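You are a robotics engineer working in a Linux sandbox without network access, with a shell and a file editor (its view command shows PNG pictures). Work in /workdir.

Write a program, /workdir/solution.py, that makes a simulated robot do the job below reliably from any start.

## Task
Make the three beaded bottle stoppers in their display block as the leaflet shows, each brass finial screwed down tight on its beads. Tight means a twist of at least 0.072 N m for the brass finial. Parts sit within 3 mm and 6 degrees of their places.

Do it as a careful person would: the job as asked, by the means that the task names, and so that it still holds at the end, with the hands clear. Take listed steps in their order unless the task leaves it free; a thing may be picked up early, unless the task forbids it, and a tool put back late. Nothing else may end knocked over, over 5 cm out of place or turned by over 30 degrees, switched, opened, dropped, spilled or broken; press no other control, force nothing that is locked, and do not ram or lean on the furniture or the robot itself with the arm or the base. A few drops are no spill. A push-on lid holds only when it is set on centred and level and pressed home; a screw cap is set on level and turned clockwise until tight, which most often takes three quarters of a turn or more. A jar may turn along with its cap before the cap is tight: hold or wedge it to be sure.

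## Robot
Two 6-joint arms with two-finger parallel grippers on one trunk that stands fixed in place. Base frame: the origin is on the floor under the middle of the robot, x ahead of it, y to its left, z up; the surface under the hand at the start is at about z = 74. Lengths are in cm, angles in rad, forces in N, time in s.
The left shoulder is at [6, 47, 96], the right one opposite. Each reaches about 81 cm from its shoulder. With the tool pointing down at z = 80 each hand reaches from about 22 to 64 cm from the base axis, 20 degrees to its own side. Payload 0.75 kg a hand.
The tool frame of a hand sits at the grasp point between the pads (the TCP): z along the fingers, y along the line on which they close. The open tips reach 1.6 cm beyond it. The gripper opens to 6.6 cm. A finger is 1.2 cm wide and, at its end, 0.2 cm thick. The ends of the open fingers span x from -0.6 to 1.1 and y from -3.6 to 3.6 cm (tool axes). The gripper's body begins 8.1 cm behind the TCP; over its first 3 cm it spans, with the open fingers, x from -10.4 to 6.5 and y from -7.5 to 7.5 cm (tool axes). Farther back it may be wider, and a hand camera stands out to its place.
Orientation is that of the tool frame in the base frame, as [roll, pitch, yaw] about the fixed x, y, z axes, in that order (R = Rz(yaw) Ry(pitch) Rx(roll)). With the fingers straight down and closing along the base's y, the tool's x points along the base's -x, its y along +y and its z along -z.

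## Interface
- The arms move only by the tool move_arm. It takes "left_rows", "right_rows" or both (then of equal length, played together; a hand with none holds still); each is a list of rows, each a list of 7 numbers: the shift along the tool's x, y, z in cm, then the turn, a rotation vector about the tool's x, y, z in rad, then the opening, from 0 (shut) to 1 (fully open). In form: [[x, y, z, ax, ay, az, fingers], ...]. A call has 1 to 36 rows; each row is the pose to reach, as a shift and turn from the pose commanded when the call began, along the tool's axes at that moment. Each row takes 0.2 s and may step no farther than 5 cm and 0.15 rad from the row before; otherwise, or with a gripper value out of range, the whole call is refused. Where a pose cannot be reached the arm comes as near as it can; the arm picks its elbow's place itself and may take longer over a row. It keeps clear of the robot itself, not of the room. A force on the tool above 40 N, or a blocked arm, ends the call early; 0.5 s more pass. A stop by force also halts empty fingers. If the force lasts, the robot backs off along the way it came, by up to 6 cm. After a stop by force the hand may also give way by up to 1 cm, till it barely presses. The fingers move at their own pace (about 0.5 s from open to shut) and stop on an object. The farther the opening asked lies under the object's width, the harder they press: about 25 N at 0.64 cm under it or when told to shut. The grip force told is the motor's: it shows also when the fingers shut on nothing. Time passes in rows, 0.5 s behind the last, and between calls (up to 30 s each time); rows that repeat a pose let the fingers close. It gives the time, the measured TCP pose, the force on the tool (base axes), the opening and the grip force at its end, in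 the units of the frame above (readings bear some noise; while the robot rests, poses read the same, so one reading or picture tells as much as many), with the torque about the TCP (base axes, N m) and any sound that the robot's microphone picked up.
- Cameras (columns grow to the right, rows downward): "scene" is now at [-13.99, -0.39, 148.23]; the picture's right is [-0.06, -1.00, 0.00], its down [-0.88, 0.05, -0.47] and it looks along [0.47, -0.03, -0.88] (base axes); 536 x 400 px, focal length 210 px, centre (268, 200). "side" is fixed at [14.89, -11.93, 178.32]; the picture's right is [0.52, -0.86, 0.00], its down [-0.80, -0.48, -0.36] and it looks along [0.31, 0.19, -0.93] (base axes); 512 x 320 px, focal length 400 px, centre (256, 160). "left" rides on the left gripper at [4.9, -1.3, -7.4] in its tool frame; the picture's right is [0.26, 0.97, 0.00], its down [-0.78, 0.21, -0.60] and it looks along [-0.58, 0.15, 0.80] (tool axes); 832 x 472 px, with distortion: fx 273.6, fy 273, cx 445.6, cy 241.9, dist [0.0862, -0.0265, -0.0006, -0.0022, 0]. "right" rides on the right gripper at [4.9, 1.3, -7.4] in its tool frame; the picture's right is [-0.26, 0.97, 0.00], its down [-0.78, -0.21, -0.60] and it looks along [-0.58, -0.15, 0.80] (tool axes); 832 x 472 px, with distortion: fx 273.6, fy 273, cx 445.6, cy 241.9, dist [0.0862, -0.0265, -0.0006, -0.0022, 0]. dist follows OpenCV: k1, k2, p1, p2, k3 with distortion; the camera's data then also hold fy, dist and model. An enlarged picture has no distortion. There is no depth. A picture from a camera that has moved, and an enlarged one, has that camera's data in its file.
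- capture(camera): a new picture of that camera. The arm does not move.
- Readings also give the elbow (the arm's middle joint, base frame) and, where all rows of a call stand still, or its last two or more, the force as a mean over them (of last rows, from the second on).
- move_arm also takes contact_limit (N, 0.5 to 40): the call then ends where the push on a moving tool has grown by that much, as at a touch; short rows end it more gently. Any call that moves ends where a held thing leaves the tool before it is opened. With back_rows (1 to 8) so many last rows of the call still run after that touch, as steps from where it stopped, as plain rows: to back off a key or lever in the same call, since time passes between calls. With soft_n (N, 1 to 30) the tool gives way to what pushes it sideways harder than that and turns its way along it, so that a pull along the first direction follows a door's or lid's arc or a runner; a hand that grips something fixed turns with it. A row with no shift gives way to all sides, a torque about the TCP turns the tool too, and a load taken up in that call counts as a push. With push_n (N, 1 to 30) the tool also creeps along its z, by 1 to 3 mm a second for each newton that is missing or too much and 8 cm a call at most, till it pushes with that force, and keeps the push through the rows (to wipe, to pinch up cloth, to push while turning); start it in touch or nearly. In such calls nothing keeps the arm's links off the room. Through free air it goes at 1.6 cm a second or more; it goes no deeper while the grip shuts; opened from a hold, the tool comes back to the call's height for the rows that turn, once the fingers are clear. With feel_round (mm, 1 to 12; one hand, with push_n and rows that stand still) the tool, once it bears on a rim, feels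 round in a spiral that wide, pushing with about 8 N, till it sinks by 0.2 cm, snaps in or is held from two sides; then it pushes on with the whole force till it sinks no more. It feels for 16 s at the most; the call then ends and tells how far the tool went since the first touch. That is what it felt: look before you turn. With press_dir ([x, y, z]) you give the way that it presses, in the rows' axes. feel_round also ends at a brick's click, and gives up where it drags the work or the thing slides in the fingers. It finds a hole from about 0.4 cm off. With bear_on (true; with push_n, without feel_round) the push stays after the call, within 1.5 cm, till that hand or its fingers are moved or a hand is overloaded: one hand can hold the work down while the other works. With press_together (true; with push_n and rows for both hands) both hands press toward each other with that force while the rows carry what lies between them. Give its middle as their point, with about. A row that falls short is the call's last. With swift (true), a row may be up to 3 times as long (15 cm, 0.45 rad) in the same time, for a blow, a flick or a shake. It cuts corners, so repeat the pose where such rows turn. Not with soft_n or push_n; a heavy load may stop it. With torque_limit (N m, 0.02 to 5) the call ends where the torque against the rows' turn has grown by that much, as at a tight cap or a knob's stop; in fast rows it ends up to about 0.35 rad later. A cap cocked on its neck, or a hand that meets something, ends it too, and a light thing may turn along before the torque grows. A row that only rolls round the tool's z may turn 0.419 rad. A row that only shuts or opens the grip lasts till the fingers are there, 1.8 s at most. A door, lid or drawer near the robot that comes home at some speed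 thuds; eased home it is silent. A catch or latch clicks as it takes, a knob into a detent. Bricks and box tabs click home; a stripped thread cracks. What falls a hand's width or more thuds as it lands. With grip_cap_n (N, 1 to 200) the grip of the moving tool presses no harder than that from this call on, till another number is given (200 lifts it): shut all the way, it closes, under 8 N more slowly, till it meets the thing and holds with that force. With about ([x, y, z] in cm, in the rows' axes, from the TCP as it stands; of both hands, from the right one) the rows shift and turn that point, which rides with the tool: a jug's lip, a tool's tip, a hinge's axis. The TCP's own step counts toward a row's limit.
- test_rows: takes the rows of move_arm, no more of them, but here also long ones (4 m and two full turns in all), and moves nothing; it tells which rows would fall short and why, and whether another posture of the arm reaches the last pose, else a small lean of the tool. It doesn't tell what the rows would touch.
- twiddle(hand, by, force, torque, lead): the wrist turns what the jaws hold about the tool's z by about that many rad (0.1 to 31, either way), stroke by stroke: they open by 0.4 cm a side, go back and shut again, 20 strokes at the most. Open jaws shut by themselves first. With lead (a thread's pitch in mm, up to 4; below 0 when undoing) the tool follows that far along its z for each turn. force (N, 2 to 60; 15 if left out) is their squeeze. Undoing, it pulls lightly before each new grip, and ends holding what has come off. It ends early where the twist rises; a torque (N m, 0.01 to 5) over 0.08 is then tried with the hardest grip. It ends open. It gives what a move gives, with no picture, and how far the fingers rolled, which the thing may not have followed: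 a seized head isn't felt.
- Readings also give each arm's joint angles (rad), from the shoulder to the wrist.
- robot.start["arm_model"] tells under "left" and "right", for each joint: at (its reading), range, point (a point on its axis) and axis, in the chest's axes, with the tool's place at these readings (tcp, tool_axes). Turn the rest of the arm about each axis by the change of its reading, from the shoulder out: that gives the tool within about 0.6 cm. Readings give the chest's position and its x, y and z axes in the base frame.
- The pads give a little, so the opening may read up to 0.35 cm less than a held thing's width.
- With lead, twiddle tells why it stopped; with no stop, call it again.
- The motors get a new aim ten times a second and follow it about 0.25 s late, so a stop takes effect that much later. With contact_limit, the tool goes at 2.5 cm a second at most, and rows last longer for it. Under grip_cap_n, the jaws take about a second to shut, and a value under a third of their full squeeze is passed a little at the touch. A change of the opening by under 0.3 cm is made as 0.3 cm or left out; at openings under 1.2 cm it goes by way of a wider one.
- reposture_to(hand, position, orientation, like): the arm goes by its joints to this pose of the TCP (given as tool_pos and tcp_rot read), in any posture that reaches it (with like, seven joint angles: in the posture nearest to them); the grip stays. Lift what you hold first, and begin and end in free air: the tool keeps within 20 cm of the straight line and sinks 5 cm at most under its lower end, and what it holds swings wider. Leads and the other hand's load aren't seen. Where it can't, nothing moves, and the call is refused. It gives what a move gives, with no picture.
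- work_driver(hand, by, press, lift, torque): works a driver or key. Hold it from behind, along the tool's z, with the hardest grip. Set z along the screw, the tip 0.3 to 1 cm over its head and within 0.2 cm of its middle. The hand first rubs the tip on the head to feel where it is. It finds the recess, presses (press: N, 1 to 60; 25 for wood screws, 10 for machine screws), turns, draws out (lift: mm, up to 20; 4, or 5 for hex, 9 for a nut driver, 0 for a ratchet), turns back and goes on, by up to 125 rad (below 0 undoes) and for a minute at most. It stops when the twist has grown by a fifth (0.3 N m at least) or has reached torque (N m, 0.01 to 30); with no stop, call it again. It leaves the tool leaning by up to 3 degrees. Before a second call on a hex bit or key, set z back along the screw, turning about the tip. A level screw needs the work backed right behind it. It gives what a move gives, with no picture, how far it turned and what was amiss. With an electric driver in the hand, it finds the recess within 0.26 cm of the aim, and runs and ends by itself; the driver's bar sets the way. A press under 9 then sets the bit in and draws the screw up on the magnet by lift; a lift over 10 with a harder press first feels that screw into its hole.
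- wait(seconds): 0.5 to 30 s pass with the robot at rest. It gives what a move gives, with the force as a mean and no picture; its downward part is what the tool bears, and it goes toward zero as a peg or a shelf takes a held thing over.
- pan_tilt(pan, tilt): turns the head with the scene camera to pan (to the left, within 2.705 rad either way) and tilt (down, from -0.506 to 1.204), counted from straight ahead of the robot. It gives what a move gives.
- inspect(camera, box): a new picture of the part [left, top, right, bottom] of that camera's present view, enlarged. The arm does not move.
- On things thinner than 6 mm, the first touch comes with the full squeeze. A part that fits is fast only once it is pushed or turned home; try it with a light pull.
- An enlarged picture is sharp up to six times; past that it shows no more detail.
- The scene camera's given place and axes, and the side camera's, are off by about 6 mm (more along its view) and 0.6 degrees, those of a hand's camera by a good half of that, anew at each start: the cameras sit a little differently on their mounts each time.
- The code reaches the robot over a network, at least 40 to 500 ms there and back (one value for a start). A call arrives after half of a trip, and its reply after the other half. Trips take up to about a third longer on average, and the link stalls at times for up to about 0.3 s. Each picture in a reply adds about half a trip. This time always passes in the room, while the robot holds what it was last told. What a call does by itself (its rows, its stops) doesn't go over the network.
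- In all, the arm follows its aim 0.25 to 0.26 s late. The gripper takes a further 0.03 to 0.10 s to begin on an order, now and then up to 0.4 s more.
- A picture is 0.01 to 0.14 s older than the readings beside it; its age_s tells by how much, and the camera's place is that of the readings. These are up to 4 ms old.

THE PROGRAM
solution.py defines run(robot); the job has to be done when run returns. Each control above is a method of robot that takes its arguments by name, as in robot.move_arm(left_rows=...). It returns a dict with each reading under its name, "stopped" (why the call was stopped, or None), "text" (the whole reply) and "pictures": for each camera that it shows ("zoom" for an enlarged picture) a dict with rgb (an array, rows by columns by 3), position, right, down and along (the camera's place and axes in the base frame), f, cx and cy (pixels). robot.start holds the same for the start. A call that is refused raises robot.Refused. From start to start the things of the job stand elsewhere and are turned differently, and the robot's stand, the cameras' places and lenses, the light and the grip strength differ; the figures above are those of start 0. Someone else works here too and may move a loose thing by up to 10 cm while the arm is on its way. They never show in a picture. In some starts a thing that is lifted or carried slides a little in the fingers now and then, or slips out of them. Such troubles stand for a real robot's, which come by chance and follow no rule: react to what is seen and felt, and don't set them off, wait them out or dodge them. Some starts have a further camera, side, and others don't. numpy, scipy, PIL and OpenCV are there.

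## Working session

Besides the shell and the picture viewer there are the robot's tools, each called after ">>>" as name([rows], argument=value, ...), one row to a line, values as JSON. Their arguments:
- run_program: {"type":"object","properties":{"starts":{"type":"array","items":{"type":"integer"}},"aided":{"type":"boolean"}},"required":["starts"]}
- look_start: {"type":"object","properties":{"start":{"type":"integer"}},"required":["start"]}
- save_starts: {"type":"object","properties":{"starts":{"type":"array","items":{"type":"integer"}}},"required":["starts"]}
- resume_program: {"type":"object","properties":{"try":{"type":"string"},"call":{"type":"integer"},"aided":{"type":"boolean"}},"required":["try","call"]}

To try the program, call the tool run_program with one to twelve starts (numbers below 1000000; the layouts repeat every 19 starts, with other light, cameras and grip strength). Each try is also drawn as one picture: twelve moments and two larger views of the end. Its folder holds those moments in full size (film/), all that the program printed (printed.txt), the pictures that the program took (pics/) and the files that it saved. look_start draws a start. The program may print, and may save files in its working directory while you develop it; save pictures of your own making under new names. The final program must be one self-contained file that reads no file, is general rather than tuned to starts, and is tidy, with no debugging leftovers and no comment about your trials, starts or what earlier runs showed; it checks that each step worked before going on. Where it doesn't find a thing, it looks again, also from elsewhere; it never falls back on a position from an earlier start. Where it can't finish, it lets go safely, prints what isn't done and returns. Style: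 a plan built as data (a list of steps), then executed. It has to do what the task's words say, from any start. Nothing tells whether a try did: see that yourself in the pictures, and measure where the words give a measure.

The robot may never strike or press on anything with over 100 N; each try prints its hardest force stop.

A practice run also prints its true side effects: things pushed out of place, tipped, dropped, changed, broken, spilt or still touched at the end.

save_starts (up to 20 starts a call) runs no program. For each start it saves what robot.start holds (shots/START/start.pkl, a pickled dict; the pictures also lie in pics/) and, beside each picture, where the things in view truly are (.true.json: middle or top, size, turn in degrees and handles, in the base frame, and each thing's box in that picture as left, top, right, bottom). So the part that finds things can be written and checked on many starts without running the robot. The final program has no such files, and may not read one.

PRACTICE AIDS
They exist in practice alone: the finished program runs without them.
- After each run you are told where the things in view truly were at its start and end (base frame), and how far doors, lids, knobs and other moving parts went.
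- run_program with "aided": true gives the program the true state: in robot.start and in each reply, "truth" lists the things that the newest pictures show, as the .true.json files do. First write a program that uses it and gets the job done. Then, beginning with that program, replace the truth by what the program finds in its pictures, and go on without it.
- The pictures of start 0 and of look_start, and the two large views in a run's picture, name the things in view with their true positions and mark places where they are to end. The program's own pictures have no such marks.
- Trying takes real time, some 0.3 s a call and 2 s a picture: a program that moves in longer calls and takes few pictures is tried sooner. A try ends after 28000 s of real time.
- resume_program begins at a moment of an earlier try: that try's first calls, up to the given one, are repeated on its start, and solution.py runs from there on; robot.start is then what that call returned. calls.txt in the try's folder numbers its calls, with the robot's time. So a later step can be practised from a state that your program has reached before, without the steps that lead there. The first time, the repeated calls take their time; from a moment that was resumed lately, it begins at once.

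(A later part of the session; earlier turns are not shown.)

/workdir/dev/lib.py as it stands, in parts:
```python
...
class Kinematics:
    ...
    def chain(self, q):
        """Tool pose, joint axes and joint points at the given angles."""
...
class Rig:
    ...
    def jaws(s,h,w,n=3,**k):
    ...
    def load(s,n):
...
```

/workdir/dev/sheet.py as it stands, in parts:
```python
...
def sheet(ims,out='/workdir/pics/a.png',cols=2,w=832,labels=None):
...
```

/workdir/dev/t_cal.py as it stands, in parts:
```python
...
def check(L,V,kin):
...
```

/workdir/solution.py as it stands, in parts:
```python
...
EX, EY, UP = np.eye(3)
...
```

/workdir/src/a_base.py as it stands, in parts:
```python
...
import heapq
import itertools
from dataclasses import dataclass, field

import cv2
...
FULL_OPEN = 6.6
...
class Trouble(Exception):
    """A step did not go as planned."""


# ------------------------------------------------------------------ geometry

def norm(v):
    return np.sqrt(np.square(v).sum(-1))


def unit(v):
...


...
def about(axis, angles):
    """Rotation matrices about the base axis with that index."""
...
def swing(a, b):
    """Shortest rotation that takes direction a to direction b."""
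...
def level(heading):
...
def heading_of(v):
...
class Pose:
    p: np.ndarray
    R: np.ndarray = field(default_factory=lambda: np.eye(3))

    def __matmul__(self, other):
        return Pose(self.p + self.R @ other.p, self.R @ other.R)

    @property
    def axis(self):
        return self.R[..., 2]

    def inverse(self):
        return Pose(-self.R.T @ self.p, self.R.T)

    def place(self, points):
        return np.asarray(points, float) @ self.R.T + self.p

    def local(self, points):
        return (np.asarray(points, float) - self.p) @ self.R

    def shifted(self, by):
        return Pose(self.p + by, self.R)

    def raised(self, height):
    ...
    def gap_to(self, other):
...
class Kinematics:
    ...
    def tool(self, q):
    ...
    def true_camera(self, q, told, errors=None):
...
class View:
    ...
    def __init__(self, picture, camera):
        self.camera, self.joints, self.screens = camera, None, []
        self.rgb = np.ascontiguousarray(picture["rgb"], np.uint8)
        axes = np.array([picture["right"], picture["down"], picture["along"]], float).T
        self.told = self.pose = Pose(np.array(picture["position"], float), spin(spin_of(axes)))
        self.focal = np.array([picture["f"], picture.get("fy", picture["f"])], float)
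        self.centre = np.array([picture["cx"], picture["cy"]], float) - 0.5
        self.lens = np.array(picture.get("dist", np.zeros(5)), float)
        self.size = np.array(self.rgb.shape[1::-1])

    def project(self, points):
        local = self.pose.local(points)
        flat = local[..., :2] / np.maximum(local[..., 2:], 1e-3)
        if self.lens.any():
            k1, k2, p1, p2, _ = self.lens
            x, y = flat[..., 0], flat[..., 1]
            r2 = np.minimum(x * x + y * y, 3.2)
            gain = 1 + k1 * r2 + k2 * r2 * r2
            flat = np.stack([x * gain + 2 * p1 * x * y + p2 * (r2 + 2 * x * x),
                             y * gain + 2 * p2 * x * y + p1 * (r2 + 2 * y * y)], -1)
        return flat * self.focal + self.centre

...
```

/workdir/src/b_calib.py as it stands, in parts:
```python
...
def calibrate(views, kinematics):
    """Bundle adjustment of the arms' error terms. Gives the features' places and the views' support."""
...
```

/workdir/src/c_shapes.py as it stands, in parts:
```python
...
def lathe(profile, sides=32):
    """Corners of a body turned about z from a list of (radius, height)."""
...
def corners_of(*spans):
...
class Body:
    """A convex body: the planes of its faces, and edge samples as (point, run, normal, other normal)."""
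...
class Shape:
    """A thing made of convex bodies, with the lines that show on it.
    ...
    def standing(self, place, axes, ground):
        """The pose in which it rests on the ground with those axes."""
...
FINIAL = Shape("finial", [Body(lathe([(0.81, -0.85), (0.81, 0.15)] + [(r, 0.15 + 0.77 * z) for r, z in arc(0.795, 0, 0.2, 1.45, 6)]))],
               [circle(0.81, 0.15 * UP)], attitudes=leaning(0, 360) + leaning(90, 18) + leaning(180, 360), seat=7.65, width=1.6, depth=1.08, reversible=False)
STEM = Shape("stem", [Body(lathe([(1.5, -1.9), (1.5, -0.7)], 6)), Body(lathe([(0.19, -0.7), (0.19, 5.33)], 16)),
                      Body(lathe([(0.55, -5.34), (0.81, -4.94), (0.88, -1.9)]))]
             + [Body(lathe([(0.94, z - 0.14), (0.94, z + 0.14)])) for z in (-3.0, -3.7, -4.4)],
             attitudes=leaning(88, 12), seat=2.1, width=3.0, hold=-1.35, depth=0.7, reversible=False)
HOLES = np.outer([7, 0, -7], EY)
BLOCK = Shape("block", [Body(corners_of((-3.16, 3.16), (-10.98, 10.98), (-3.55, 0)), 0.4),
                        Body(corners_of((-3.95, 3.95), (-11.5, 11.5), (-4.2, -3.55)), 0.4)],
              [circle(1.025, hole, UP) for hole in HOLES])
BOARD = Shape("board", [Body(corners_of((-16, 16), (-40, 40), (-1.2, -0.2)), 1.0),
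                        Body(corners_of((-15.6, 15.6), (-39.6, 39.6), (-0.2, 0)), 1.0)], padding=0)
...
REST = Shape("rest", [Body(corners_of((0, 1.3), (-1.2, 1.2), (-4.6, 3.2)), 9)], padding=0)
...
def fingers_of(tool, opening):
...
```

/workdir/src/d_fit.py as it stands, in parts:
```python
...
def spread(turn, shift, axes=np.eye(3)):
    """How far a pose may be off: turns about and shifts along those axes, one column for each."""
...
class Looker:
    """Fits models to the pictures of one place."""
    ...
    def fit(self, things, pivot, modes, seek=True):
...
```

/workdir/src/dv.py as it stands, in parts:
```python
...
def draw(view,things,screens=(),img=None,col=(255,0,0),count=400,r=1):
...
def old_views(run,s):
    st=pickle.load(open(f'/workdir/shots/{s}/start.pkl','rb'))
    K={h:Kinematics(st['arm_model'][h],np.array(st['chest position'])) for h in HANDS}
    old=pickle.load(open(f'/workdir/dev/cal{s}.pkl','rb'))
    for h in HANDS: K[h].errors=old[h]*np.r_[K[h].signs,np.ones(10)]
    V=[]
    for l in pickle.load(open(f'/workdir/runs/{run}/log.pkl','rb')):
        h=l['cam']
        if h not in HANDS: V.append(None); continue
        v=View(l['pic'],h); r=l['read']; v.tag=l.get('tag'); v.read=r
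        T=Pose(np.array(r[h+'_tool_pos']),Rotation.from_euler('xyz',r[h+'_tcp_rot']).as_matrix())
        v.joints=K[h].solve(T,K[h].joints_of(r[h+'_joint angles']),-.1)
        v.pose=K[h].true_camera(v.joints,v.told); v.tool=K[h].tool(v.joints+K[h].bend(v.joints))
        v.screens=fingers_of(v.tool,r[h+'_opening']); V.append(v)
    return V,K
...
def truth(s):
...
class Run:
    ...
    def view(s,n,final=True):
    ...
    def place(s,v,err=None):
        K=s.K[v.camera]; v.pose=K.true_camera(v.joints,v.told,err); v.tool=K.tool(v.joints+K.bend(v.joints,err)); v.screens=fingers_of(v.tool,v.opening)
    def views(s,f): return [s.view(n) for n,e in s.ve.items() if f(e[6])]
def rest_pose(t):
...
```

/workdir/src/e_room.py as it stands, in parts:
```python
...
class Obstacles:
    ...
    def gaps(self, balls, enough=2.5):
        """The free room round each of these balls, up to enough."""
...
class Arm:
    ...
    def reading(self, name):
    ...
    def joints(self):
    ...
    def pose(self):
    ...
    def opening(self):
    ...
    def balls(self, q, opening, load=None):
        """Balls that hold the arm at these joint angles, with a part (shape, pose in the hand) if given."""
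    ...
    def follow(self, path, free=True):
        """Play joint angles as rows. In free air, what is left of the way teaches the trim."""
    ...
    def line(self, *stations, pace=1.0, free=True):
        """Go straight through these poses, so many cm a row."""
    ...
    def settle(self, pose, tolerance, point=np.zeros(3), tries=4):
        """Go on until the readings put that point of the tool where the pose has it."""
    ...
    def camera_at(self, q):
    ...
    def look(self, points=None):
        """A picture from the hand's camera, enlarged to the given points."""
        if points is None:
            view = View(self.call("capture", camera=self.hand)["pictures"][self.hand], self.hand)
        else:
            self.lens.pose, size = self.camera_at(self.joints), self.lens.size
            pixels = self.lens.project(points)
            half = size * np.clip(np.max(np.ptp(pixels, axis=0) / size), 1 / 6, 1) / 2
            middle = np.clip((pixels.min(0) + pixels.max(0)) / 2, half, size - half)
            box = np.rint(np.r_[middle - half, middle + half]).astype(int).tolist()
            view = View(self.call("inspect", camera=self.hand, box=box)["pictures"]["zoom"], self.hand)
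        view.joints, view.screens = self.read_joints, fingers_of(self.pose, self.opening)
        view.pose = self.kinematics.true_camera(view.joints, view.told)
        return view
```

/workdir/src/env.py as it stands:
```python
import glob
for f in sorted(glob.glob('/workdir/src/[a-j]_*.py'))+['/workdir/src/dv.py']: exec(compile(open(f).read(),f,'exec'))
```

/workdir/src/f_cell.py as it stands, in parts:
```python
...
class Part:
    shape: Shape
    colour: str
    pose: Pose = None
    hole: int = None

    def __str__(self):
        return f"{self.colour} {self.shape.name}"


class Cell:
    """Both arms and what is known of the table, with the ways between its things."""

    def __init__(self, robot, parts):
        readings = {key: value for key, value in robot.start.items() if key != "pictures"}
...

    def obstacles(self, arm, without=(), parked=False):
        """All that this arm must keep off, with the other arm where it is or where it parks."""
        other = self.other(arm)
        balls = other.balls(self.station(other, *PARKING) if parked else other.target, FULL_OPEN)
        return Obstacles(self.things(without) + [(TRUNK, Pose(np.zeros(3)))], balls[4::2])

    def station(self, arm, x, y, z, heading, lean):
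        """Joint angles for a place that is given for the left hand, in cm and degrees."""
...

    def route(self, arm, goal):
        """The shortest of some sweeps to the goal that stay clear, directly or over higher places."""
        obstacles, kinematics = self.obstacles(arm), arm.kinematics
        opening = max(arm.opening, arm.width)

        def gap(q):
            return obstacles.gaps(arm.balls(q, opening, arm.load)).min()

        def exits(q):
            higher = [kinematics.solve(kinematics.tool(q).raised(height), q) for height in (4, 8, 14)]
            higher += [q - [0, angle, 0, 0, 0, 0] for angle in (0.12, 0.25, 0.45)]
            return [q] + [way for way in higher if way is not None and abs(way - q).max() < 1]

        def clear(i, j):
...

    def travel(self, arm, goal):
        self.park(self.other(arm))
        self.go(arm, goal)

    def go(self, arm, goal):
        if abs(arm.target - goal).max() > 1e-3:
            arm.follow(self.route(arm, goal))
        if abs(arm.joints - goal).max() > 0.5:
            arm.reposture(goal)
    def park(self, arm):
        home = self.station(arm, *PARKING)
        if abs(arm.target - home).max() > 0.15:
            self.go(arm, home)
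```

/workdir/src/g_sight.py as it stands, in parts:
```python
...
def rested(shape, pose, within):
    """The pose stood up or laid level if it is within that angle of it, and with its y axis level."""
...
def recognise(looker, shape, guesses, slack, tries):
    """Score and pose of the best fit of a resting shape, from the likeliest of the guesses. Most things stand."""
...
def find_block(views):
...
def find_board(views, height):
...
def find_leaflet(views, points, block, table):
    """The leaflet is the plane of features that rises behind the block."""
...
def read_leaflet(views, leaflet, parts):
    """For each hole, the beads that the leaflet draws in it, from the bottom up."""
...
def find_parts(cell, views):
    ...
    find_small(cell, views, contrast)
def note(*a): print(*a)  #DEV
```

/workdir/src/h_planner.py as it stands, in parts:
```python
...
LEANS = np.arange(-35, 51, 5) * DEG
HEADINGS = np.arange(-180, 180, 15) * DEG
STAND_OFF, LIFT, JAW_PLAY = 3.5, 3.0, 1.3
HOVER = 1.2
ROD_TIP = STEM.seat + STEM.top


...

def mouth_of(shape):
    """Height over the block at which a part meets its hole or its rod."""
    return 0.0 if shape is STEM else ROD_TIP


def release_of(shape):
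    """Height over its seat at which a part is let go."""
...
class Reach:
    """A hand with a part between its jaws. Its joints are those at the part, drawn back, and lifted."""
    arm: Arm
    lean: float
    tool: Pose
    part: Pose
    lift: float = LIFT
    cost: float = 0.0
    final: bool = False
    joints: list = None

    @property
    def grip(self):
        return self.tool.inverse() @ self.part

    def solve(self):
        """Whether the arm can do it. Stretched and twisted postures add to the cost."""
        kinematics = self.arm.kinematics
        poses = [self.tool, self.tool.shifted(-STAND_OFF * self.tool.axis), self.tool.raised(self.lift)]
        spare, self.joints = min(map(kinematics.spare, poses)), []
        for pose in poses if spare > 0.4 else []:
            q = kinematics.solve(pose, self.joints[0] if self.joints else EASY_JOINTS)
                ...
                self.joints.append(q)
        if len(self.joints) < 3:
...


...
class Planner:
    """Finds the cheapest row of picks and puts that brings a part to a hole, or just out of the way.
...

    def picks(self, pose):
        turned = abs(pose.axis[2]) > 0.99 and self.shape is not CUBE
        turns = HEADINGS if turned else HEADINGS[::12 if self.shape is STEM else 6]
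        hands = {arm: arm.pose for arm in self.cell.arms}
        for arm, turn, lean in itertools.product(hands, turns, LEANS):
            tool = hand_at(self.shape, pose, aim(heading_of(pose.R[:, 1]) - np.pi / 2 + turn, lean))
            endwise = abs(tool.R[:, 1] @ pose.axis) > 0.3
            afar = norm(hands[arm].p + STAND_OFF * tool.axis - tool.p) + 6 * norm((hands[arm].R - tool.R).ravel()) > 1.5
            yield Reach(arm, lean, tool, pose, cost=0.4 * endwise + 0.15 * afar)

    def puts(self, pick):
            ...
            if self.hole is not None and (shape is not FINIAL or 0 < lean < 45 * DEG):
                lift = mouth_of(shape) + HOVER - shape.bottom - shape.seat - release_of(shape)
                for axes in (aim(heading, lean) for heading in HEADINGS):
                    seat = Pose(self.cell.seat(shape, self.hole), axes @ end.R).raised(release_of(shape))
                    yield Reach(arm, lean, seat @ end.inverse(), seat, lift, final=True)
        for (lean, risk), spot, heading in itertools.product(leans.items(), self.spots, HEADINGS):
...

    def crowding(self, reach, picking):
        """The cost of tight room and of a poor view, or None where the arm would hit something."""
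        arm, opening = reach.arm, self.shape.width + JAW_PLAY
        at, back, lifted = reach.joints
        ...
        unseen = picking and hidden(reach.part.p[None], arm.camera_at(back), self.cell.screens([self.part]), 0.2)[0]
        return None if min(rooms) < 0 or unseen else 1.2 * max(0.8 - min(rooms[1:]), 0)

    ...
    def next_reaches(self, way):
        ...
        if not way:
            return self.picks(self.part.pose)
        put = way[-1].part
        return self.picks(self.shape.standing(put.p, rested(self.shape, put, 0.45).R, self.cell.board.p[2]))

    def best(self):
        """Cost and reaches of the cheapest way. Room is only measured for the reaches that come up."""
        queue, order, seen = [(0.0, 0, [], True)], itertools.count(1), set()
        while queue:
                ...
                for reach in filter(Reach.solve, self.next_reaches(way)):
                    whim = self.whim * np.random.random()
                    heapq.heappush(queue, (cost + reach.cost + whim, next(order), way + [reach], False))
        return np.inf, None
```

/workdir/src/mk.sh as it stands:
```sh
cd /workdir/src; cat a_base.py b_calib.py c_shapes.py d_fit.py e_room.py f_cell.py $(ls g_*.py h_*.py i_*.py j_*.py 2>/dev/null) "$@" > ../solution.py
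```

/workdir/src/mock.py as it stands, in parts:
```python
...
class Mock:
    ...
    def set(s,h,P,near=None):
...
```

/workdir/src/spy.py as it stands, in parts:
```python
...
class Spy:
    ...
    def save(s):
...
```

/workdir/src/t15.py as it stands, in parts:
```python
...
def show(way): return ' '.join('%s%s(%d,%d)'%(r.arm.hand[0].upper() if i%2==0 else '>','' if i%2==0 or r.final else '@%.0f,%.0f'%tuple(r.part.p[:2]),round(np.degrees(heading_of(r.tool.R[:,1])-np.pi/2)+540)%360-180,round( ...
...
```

```bash
cd /workdir/src; python3 - <<'E'
import re
def sub(f,a,b,n=1):
    s=open(f).read(); assert s.count(a)>=1,(f,a); open(f,'w').write(s.replace(a,b) if n==0 else s.replace(a,b,n))
# fingers ride with the camera
sub('a_base.py',"self.camera, self.joints, self.screens = camera, None, []","self.camera, self.joints, self.fingers = camera, None, []")
sub('a_base.py',"""    def project(self, points):
        local = self.pose.local(points)
        flat = local[..., :2] / np""","""    @property
    def screens(self):
        \"\"\"The fingers that ride in front of the camera.\"\"\"
        return [(shape, self.pose @ pose) for shape, pose in self.fingers]

    def project(self, points):
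        local = self.pose.local(points)
        flat = local[..., :2] / np""")
sub('e_room.py',"""        view.joints, view.screens = self.read_joints, fingers_of(self.pose, self.opening)
        view.pose = self.kinematics.true_camera(view.joints, view.told)
""","""        view.joints = self.read_joints
        view.pose = self.kinematics.true_camera(view.joints, view.told)
        view.fingers = fingers_of(view.pose.inverse() @ self.pose, self.opening)
""")
sub('dv.py',"v.screens=fingers_of(v.tool,r[h+'_opening'])","v.fingers=fingers_of(v.pose.inverse()@v.tool,r[h+'_opening'])")
sub('dv.py',"v.screens=fingers_of(v.tool,v.opening)","v.fingers=fingers_of(v.pose.inverse()@v.tool,v.opening)")
# snug picks
sub('h_planner.py',"""    final: bool = False
    joints""","""    final: bool = False
    snug: bool = False
    joints""")
sub('h_planner.py','''    """A hand with a part between its jaws. Its joints are those at the part, drawn back, and lifted."""''',
'''    """A hand with a part between its jaws. Its joints are those at the part, drawn back, and lifted.

    A snug reach, for a part in a tight place, holds it with the very tips and opens the jaws less.
    """''')
sub('h_planner.py',"""    def solve(self):
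        \"\"\"Whether the arm""","""    def opening(self, shape):
        return shape.width + JAW_PLAY - 0.4 * self.snug

    def solve(self):
        \"\"\"Whether the arm""")
sub('h_planner.py',"    def picks(self, pose):","    def picks(self, pose, snug=False):")
sub('h_planner.py',"""            endwise = abs""","""            tool = tool.raised(snug * (1.45 - self.shape.depth))
            endwise = abs""")
sub('h_planner.py',"yield Reach(arm, lean, tool, pose, cost=0.4 * endwise + 0.15 * afar)","yield Reach(arm, lean, tool, pose, cost=0.4 * endwise + 0.15 * afar + 2.5 * snug, snug=snug)")
sub('h_planner.py',"arm, opening = reach.arm, self.shape.width + JAW_PLAY","arm, opening = reach.arm, reach.opening(self.shape)")
sub('h_planner.py',"        return None if min(rooms) < 0 or unseen else 1.2 * max(0.8 - min(rooms[1:]), 0)",
"""        if min(rooms) < -0.4 * reach.snug or unseen:
            return None
        return 1.2 * max(0.8 - min(rooms[1:]), 0) + 3 * reach.snug * max(0.3 - rooms[0], 0)

    def can_pick(self):
        return any(self.crowding(reach, True) is not None for reach in filter(Reach.solve, self.picks(self.part.pose)))""")
sub('h_planner.py',"            return self.picks(self.part.pose)\n","            return itertools.chain(self.picks(self.part.pose), self.picks(self.part.pose, snug=True))\n")
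sub('h_planner.py',"""    def best(self):
        \"\"\"Cost and reaches of the cheapest way. Room is only measured for the reaches that come up.\"\"\"
        queue, order, seen = [(0.0, 0, [], True)], itertools.count(1), set()""",
"""    def best(self, begun=()):
        \"\"\"Cost and reaches of the cheapest way. Room is only measured for the reaches that come up.\"\"\"
        queue, order, seen = [(0.0, 0, list(begun), True)], itertools.count(1), set()""")
sub('g_sight.py',"def note(*a): print(*a)  #DEV\n","")
open('dv.py','a').write("def note(*a): print(*a)\n")
E
python3 t15.py 1 3 5 8
```

```text
1 [52. 11.] cost 17.0 moves 17 time 46
  yellow round h1 [59. 11.] 5.0 L(-90,30) >(-45,30)
  steel stem h0 [52. -8.] 2.8 R(0,25) >@34,4(60,25) L(60,-20) >(-30,70)
  steel stem h2 [ 52. -14.] 2.9 R(0,30) >@34,12(60,30) L(60,-20) >(-15,70)
3 [52.  1.] cost 7.8 moves 14 time 26
  steel stem h0 [ 52. -24.] 1.7 R(0,-20) >(30,70)
  NONE pink barrel h0 [59.9  5.6 76.1]
5 [52.  1.] cost 13.0 moves 15 time 22
  yellow round h1 [60.  7.] 4.1 L(-75,30) >(-45,30)
  steel stem h0 [ 52. -24.] 1.7 R(0,-20) >(30,70)
8 [52.  1.] cost 8.9 moves 14 time 18
  steel stem h0 [ 52. -24.] 1.7 R(0,-20) >(30,70)
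  NONE pink cube h2 [60.3 -7.1 76.1]
```

```bash
cd /workdir/src; cat > t20.py <<'E'
exec(open('/workdir/src/env.py').read())
r=Run('022_start19'); V=r.views(lambda t:t!='survey' and 'stem' in t[1]['name'])
block,board,table,L,_=pickle.load(open(f'/workdir/dev/plan{r.seed}.pkl','rb')); off=block.p-2.1*UP-[x['centre'] for x in truth(r.seed) if 'block' in x['name']][0]
S,P=rest_pose(V[0].tag[1]); P=P.shifted(off); P=rested(S,P,.1)
f=Looker(V,P.p,6).fit([(S,P)],P.p,spread(.03,.3)); print(f.score,len(V)); P=f.motion@P
sheet([draw(v,[(S,P)]) for v in V[:4]]) if 0 else None
im=[draw(v,[(S,P)]) for v in V[:4]]
im=[cv2.resize(i,(700,int(700*i.shape[0]/i.shape[1]))) for i in im]; h=min(i.shape[0] for i in im); im=[i[:h] for i in im]
Image.fromarray(np.vstack([np.hstack(im[:2]),np.hstack(im[2:4])])).save('/workdir/pics/a.png')
E
python3 t20.py; cat /workdir/dev/sheet.py
```

```text
0.6246340811077812 9
import sys,pickle,numpy as np
from PIL import Image,ImageDraw
def sheet(ims,out='/workdir/pics/a.png',cols=2,w=832,labels=None):
    ims=[Image.fromarray(i) if isinstance(i,np.ndarray) else i for i in ims]
    ims=[i.resize((w,int(i.height*w/i.width)),Image.LANCZOS) for i in ims]
    h=max(i.height for i in ims); W=Image.new('RGB',(w*cols,h*((len(ims)+cols-1)//cols)))
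    for k,i in enumerate(ims):
        W.paste(i,((k%cols)*w,(k//cols)*h))
        if labels: ImageDraw.Draw(W).text(((k%cols)*w+3,(k//cols)*h+3),str(labels[k]),fill=(255,255,0))
    W.save(out)
if __name__=='__main__':
    L=pickle.load(open(f'/workdir/runs/{sys.argv[1]}/log.pkl','rb'))
    idx=eval(sys.argv[2]) if len(sys.argv)>2 else range(len(L))
    cols=int(sys.argv[3]) if len(sys.argv)>3 else 2
    sheet([L[i]['pic']['rgb'] for i in idx],cols=cols,w=min(832,1664//cols),labels=[f"{i} {L[i]['tag']}" for i in idx])
```

View /workdir/pics/a.png

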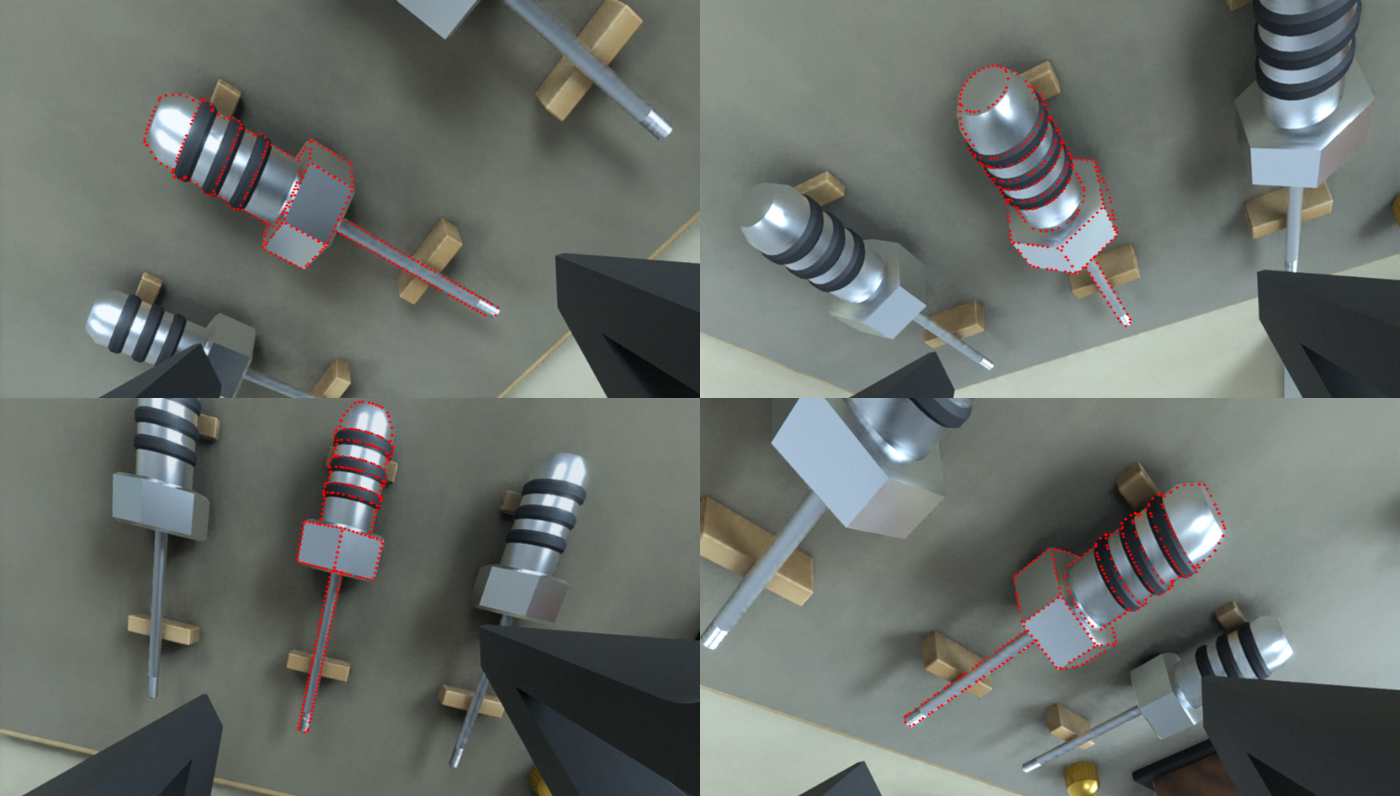

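```bash
cd /workdir/src; cat > i_skills.py <<'E'


# ------------------------------------------------------------ looking around

# Places of the left hand (x, y, z, heading, lean), mirrored for the right one.
SURVEY = [(30, 36, 92, -15, -20), (32, 42, 96, -5, -25), (42, 54, 92, 20, -25), (48, 50, 94, 45, -25),
          (49, 48, 95, 30, 15), (44, 49, 97, -50, -25), (57, 28, 96, -95, 15), (53, 17, 96, -100, 15),
          (38, 26, 96, -75, 10), (46, 20, 92, -60, 40), (40, 10, 94, -50, 30), (42, 4, 97, -45, 20),
          (36, 0, 95, -20, 60), (44, 14, 99, -30, 50), (44, 26, 100, -15, 25), (28, 22, 90, 10, 25),
          (34, 12, 102, 25, 5), (30, 4, 92, -10, 15), (26, 10, 96, -55, -10), (32, 18, 98, -20, 0)]


class Scout:
    """Finds the things with the hands' cameras, and again when they are not where they were."""

    def __init__(self, cell):
        self.cell = cell

    def stations(self, vary):
        """The survey's places as arms and joint angles, a little varied if so asked."""
        found = []
        for arm, place in itertools.product(self.cell.arms, SURVEY):
            with suppress(Trouble):
                found.append((arm, self.cell.station(arm, *(place + vary * np.random.uniform(-1, 1, 5) * [2, 3, 2, 10, 5]))))
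        return found

    def tour(self, stations):
        """Pictures from those of the stations that are clear."""
        cell, views = self.cell, []
        for arm, goal in stations:
            if cell.obstacles(arm, parked=True).gaps(arm.balls(goal, FULL_OPEN)).min() > 1.5:
                with suppress(Trouble):
                    cell.travel(arm, goal, FULL_OPEN)
                    views.append(arm.look())
        if len(views) < 2:
            raise Trouble("the arms can't get about to look")
        return views

    def survey(self, vary):
        """Calibrate the arms and find everything. Gives the leaflet's beads for each hole."""
        cell, views = self.cell, self.tour(self.stations(vary))
        points, _ = calibrate(views, {arm.hand: arm.kinematics for arm in cell.arms})
        for arm in cell.arms:
            arm.target = arm.joints
        block = find_block(views)
        board = find_board(views, block.p[2] + BLOCK.bottom)
        table = Pose(board.p + BOARD.bottom * UP)
        cell.leaflet = find_leaflet(views, points, block, table.p[2])
        cell.block, cell.board, cell.table, cell.fixtures = block, board, table, []
        find_parts(cell, views)
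        cell.fixtures = [(REST, part.pose) for part in cell.parts if part.shape is STEM and part.pose is not None]
        return read_leaflet(views, cell.leaflet, cell.parts)

    def search(self, part):
        """Look for a part near the place where it was last seen, and then everywhere."""
        def distance(station):
            camera = station[0].camera_at(station[1])
            return norm(camera.p - part.last_seen) * (1.5 - unit(part.last_seen - camera.p) @ camera.axis)

        if part.last_seen is not None:
            stations = self.stations(False)
            limit = sorted(map(distance, stations))[6]
            find_parts(self.cell, self.tour([station for station in stations if distance(station) < limit]))
        if part.pose is None:
            self.recount()
        if part.pose is None:
            raise Trouble(f"the {part} is nowhere to be seen")

    def recount(self):
        """Find the block, with what stands in it, and all loose parts anew."""
        cell, views = self.cell, self.tour(self.stations(True))
        block = find_block(views)
        shifted = norm(block.place(HOLES) - cell.block.place(HOLES)).max() > 0.5
        for part in cell.parts:
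            if part.hole is None:
                part.lose()
            elif shifted:
                part.pose = block @ cell.block.inverse() @ part.pose
        cell.block = block if shifted else cell.block
        find_parts(cell, views)

    def examine(self, arm, part):
        """Take a close look at a loose part. If it turns out to be another of its colour, the two are swapped."""
        cell, place, span = self.cell, part.pose.p, part.shape.radius + 0.8
        view = arm.look(part.pose.place(corners_of((-2.2, 2.2), (-2.2, 2.2), (-span, span))))
        looker, ground = Looker([view], place, span, cell.screens([part])), cell.ground(place)
        fits = []
        for other in cell.parts:
            if other is part and part.shape is STEM:
                fits.append((*recognise(looker, STEM, [part.pose], 0.4, 1), part))
            elif other is part or (other.colour == part.colour and other.shape is not part.shape and other.hole is None):
                guesses = [other.shape.standing(place, axes, ground) for axes in other.shape.attitudes]
                score, pose = recognise(looker, other.shape, guesses, 0.3, 4)
                fits.append((score - 0.12 * (other is not part), pose, other))
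        score, pose, seen = max(fits, key=lambda fit: fit[0])
        note("examine", part, [(round(f[0], 2), str(f[2])) for f in fits], pose.p, pose.p - place, pose.axis)  #DEV
        shot(view, [(seen.shape, pose)], f"{part} {score:.2f}", cell.screens([part]))  #DEV
        if score < 0.3:
            part.lose()
            raise Trouble(f"the {part} is not where it was")
        part.pose, seen.pose = seen.pose, pose
        if seen is not part:
            raise Trouble(f"that is the {seen} and not the {part}")

    def compare(self, arm, hole, shape, guess, modes):
        """Fit a part in both hands' pictures, after laying each onto what stands in the hole already.

        Gives the fit of that base as this arm sees it, and the part's.
        """
        cell, stack = self.cell, [part for part in self.cell.stack(hole) if part.shape is not shape]
        base = [(part.shape, part.pose) for part in stack] or [(BLOCK, cell.block)]
        foot, mouth = cell.block.place(HOLES[hole]), cell.mouth(hole, shape)
        span = np.array([foot, mouth, guess.place(shape.top * UP)])
        frame = (span[:, None] + corners_of(*[(-1.8, 1.8)] * 3)).reshape(-1, 3)
        views = [arm.look(frame), cell.other(arm).look(frame)]
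        fingers = fingers_of(arm.pose, arm.opening)
        screens = [thing for thing in cell.screens(cell.stack(hole)) if stack or thing[0] is not BLOCK] + fingers
        fits = []
        for view in views:
            looker = Looker([view], (foot + mouth) / 2, 4.5 if stack else 8, screens + [(shape, guess)])
            if stack:
                fit = looker.fit(base, stack[0].pose.place(STEM.bottom * UP), spread([0.02, 0.02, 0.1], 0.2))
                tip = looker.fit([(ROD_END, fit.motion @ stack[0].pose)] + [(s, fit.motion @ p) for s, p in base[1:] if False], mouth, spread(0, [0.08, 0.08, 0.03]), False)
                note("   base", round(fit.score, 2), fit.motion.place(mouth) - mouth, "tip", round(tip.score, 2), tip.motion.place(mouth) - mouth)  #DEV
            else:
                fit = looker.fit(base, foot, spread([0, 0, 0.005], 0.2))
                note("   block", round(fit.score, 2), fit.motion.place(mouth) - mouth)  #DEV
            fits.append(fit)
        second = views[1].pose
        views[1].pose = second.shifted(fits[0].motion.place(mouth) - fits[1].motion.place(mouth))
        placed = [(body, fits[0].motion @ pose) for body, pose in base]
        fit = Looker(views, guess.p, shape.radius + 0.8, screens + placed).fit([(shape, guess)], guess.p, modes)
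        note("   part", round(fit.score, 2), guess.gap_to(fit.motion @ guess) * np.repeat([57.3, 1], 3))  #DEV
        shot(views[0], placed + [(shape, fit.motion @ guess)], f"{fits[0].score:.2f} {fit.score:.2f}", screens)  #DEV
        shot(views[1], placed + [(shape, fit.motion @ guess)], f"{fits[1].score:.2f}", screens)  #DEV
        if max(fit.score for fit in fits) < 0.25:
            raise Astray(f"the {base[0][0].name} is not where it was")
        return fits[0], fit


# ------------------------------------------------------------------ handling

class Fitter:
    """Picks parts up, lays them down, and puts them into the holes and onto the rods."""

    def __init__(self, cell, scout):
        self.cell, self.scout, self.held, self.widths = cell, scout, None, {}

    def plan(self, part, hole, whim, begun=()):
        way = Planner(self.cell, part, hole, whim).best(begun)[1]
        if way is None:
            raise Trouble(f"there is no way to move the {part}")
        note("way", part, show(way))  #DEV
        return way

    def carry(self, part, hole, whim):
        """Bring a part to its seat in a hole or, without one, to a free spot."""
        for _ in range(5):
            put = self.pick(part, hole, whim)
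            if put.final and hole is not None:
                return self.insert(part, hole, put)
            self.lay_down(part, put)
            if put.final:
                return None
        raise Trouble(f"the {part} won't lie as it should")

    def pick(self, part, hole, whim):
        """Go to the part, look at it and lift it. Gives the reach with which to put it."""
        way = self.plan(part, hole, whim)
        for _ in range(3):
            self.cell.travel(way[0].arm, way[0].joints[1], way[0].opening(part.shape))
            self.scout.examine(way[0].arm, part)
            way = self.plan(part, hole, whim)
            if way[0].is_near():
                break
        else:
            raise Trouble(f"no grip on the {part} holds up to a closer look")
        pick, arm = way[0], way[0].arm
        arm.width = pick.opening(part.shape)
        arm.line(pick.tool.shifted(-2.5 * pick.tool.axis), pick.tool)
        arm.settle(pick.tool, 0.1)
        arm.grip(0)
        note("gripped", part, arm.opening, arm.pose.local(part.pose.p), pick.grip.p)  #DEV
        part.lose()
        self.held, arm.load = (part, pick), (part.shape, pick.grip)
        self.check_grip(arm, part)
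        arm.line(pick.tool.raised(pick.lift))
        self.check_grip(arm, part)
        self.widths[part.shape] = arm.opening
        return way[1]

    def check_grip(self, arm, part):
        if not 0.72 * part.shape.width < arm.opening < part.shape.width + 0.3:
            raise Trouble(f"the {part} is not in the {arm.hand} hand")

    def let_go(self, arm, part, pose, opening):
        arm.grip(opening)
        part.pose, self.held, arm.load = pose, None, None
        tool = arm.kinematics.tool(arm.target)
        arm.line(tool.shifted(-STAND_OFF * tool.axis))

    def lay_down(self, part, put):
        arm = put.arm
        self.cell.travel(arm, put.joints[2])
        arm.line(put.tool.raised(0.6))
        arm.line(put.tool, pace=0.3, free=False)
        self.check_grip(arm, part)
        self.let_go(arm, part, self.cell.laid(part.shape, put.part), put.opening(part.shape))

    def holding_at(self, arm, point):
        """The tool pose that holds its part upright, with the part's bottom at that point."""
        shape, grip = arm.load
        axes = (arm.pose @ grip).R
        return Pose(point - shape.bottom * UP, swing(axes[:, 2], UP) @ axes) @ grip.inverse()

    def line_up(self, arm, part, hole):
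        """Hover over the hole or the rod until the pictures show the part above it. Gives the mouth's place."""
        shape = part.shape
        for _ in range(4):
            held = arm.pose @ arm.load[1]
            modes = spread([0.03, 0.08, 0.03], [0.25, 0.15, 0.25], arm.pose.R)
            base, fit = self.scout.compare(arm, hole, shape, held, modes)
            if fit.score < 0.25:
                raise Trouble(f"the {part} does not lie in the hand as it should")
            arm.load = shape, arm.pose.inverse() @ fit.motion @ held
            mouth = base.motion.place(self.cell.mouth(hole, shape))
            goal = self.holding_at(arm, mouth + HOVER * UP)
            gap = arm.pose.gap_to(goal)
            if norm(gap[:3]) < 0.12 and norm(gap[3:5]) < 0.9:
                return mouth
            arm.line(goal)
        raise Trouble(f"the {part} won't come into line")

    def insert(self, part, hole, put):
        """Lower the part into the hole or down the rod. Where it stands up on the rim, lift it and aim again."""
        cell, arm, shape = self.cell, put.arm, part.shape
        corners = shape is STEM and arm.opening > 2.72
        arm.load = shape, put.grip @ Pose(np.zeros(3), about(2, corners * np.pi / 6))
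        cell.travel(arm, put.joints[2])
        for attempt in range(5):
            self.check_grip(arm, part)
            mouth = self.line_up(arm, part, hole) + 0.12 * (attempt > 1) * level(2.1 * attempt)
            bottom = arm.load[1].place(shape.bottom * UP)
            above = self.holding_at(arm, mouth + 0.35 * UP)
            arm.line(above, pace=0.5)
            arm.settle(above, 0.05, bottom)
            check("above", arm, part, hole, arm.pose.place(bottom) - above.place(bottom))  #DEV
            seat = cell.seat(shape, hole) + (shape.bottom + release_of(shape)) * UP + (mouth - cell.mouth(hole, shape)) * UP
            if shape is FINIAL:
                return self.start_thread(arm, part, hole, mouth)
            entered = mouth - 0.9 * UP
            if self.lower(arm, entered, 0.4) and self.lower(arm, seat, 0.8):
                part.hole = hole
                self.let_go(arm, part, Pose(cell.seat(shape, hole), rested(shape, arm.pose @ arm.load[1], 0.5).R), put.opening(shape))
                return self.confirm(arm, part)
            arm.line(self.holding_at(arm, mouth + HOVER * UP))
        raise Trouble(f"the {part} won't go down")

    def lower(self, arm, point, pace):
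        """Whether the held part's bottom got down to that point."""
        goal = self.holding_at(arm, point)
        arm.line(goal, pace=pace, free=False)
        note("   lowered", arm.pose.p - goal.p, arm.reading("force"))  #DEV
        return arm.pose.p[2] < goal.p[2] + 0.4

    def confirm(self, arm, part):
        """See that the part has come to rest on its seat."""
        shape, guess = part.shape, part.pose
        base, fit = self.scout.compare(arm, part.hole, shape, guess, spread([0.02, 0.02, 0.15], [0.15, 0.15, 0.25]))
        pose = base.motion.inverse() @ fit.motion @ guess
        note("confirm", part, round(fit.score, 2), pose.p - guess.p)  #DEV
        if fit.score < 0.25 or abs(pose.p[2] - guess.p[2]) > 0.4:
            part.hole = None
            part.lose()
            raise Trouble(f"the {part} is not on its seat")
        part.pose = Pose(guess.p, about(2, heading_of(pose.R[:, 0])))
E
python3 - <<'E'
def sub(f,a,b,n=1):
    s=open(f).read(); assert s.count(a)>=1,(f,a); open(f,'w').write(s.replace(a,b) if n==0 else s.replace(a,b,n))
import os; os.chdir('/workdir/src')
sub('a_base.py',"import itertools\n","import itertools\nfrom contextlib import suppress\n")
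sub('a_base.py','''    """A step did not go as planned."""
''','''    """A step did not go as planned."""


class Astray(Trouble):
    """The block, or what stands in it, is not where it was."""
''')
sub('c_shapes.py',"HOLES = np.outer","ROD_END = Shape(\"rod\", [Body(lathe([(0.19, 3.8), (0.19, 5.33)], 16))])\nHOLES = np.outer")
sub('f_cell.py',"""    hole: int = None

    def __str__(self):
        return f"{self.colour} {self.shape.name}"
""","""    hole: int = None
    last_seen: np.ndarray = None

    def __str__(self):
        return f"{self.colour} {self.shape.name}"

    def lose(self):
        if self.pose is not None:
            self.last_seen, self.pose = self.pose.p, None
""")
sub('f_cell.py',"""    def obstacles(self, arm,""","""    def stack(self, hole):
        \"\"\"The parts in a hole, from the bottom up.\"\"\"
        return sorted((part for part in self.parts if part.hole == hole), key=lambda part: part.shape.seat)

    def mouth(self, hole, shape):
        \"\"\"Where a part meets its hole or its rod.\"\"\"
        return self.block.place(HOLES[hole] + (shape is not STEM) * (STEM.seat + STEM.top) * UP)

    def laid(self, shape, pose):
        \"\"\"How a part comes to rest that is let go just over the board.\"\"\"
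        return shape.standing(pose.p, rested(shape, pose, 0.45).R, self.board.p[2])

    def obstacles(self, arm,""")
sub('f_cell.py',"""    def travel(self, arm, goal):
        self.park(self.other(arm))
        self.go(arm, goal)

    def go(self, arm, goal):
        if abs(arm.target - goal).max() > 1e-3:
            arm.follow(self.route(arm, goal))
""","""    def travel(self, arm, goal, width=None):
        \"\"\"Go to the goal once the other arm is parked. The jaws take the given width on the way.\"\"\"
        self.park(self.other(arm))
        self.go(arm, goal, arm.width if width is None else width)

    def go(self, arm, goal, width):
        path = self.route(arm, goal, max(arm.opening, width))
        arm.width = width
        arm.follow(path)
""")
sub('f_cell.py',"    def route(self, arm, goal):","    def route(self, arm, goal, opening):")
sub('f_cell.py',"        opening = max(arm.opening, arm.width)\n","")
sub('f_cell.py',"            self.go(arm, home)","            self.go(arm, home, FULL_OPEN)")
sub('h_planner.py',"""ROD_TIP = STEM.seat + STEM.top
""","")
sub('h_planner.py','''def mouth_of(shape):
    """Height over the block at which a part meets its hole or its rod."""
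    return 0.0 if shape is STEM else ROD_TIP


''',"")
sub('h_planner.py',"""                lift = mouth_of(shape) + HOVER - shape.bottom - shape.seat - release_of(shape)
                for axes in (aim(heading, lean) for heading in HEADINGS):
                    seat = Pose(self.cell.seat(shape, self.hole), axes @ end.R).raised(release_of(shape))
                    yield""","""                place = self.cell.seat(shape, self.hole) + release_of(shape) * UP
                lift = self.cell.mouth(self.hole, shape)[2] + HOVER - shape.bottom - place[2]
                for seat in (Pose(place, aim(heading, lean) @ end.R) for heading in HEADINGS):
                    yield""")
sub('h_planner.py',"""        put = way[-1].part
        return self.picks(self.shape.standing(put.p, rested(self.shape, put, 0.45).R, self.cell.board.p[2]))""","""        return self.picks(self.cell.laid(self.shape, way[-1].part))""")
sub('h_planner.py',"""        hands = {arm: arm.pose for arm in self.cell.arms}
        for arm, turn, lean in itertools.product(hands, turns, LEANS):""","""        for arm, turn, lean in itertools.product(self.cell.arms, turns, LEANS):""")
sub('h_planner.py',"""            afar = norm(hands[arm].p + STAND_OFF * tool.axis - tool.p) + 6 * norm((hands[arm].R - tool.R).ravel()) > 1.5
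            yield Reach(arm, lean, tool, pose, cost=0.4 * endwise + 0.15 * afar + 2.5 * snug, snug=snug)""",
"""            yield Reach(arm, lean, tool, pose, cost=0.4 * endwise + 2.5 * snug, snug=snug)""")
sub('h_planner.py',"""    def solve(self):
        \"\"\"Whether the arm""","""    def is_near(self):
        \"\"\"Whether the arm stands about where this reach begins.\"\"\"
        return abs(self.joints[1] - self.arm.target).max() < 0.22

    def solve(self):
        \"\"\"Whether the arm""")
sub('h_planner.py',"""                    whim = self.whim * np.random.random()
                    heapq.heappush(queue, (cost + reach.cost + whim, next""","""                    extra = 0.0 if not way and reach.is_near() else 0.3 + self.whim * np.random.random()
                    heapq.heappush(queue, (cost + reach.cost + extra, next""")
E
```

```text
(no output)
```

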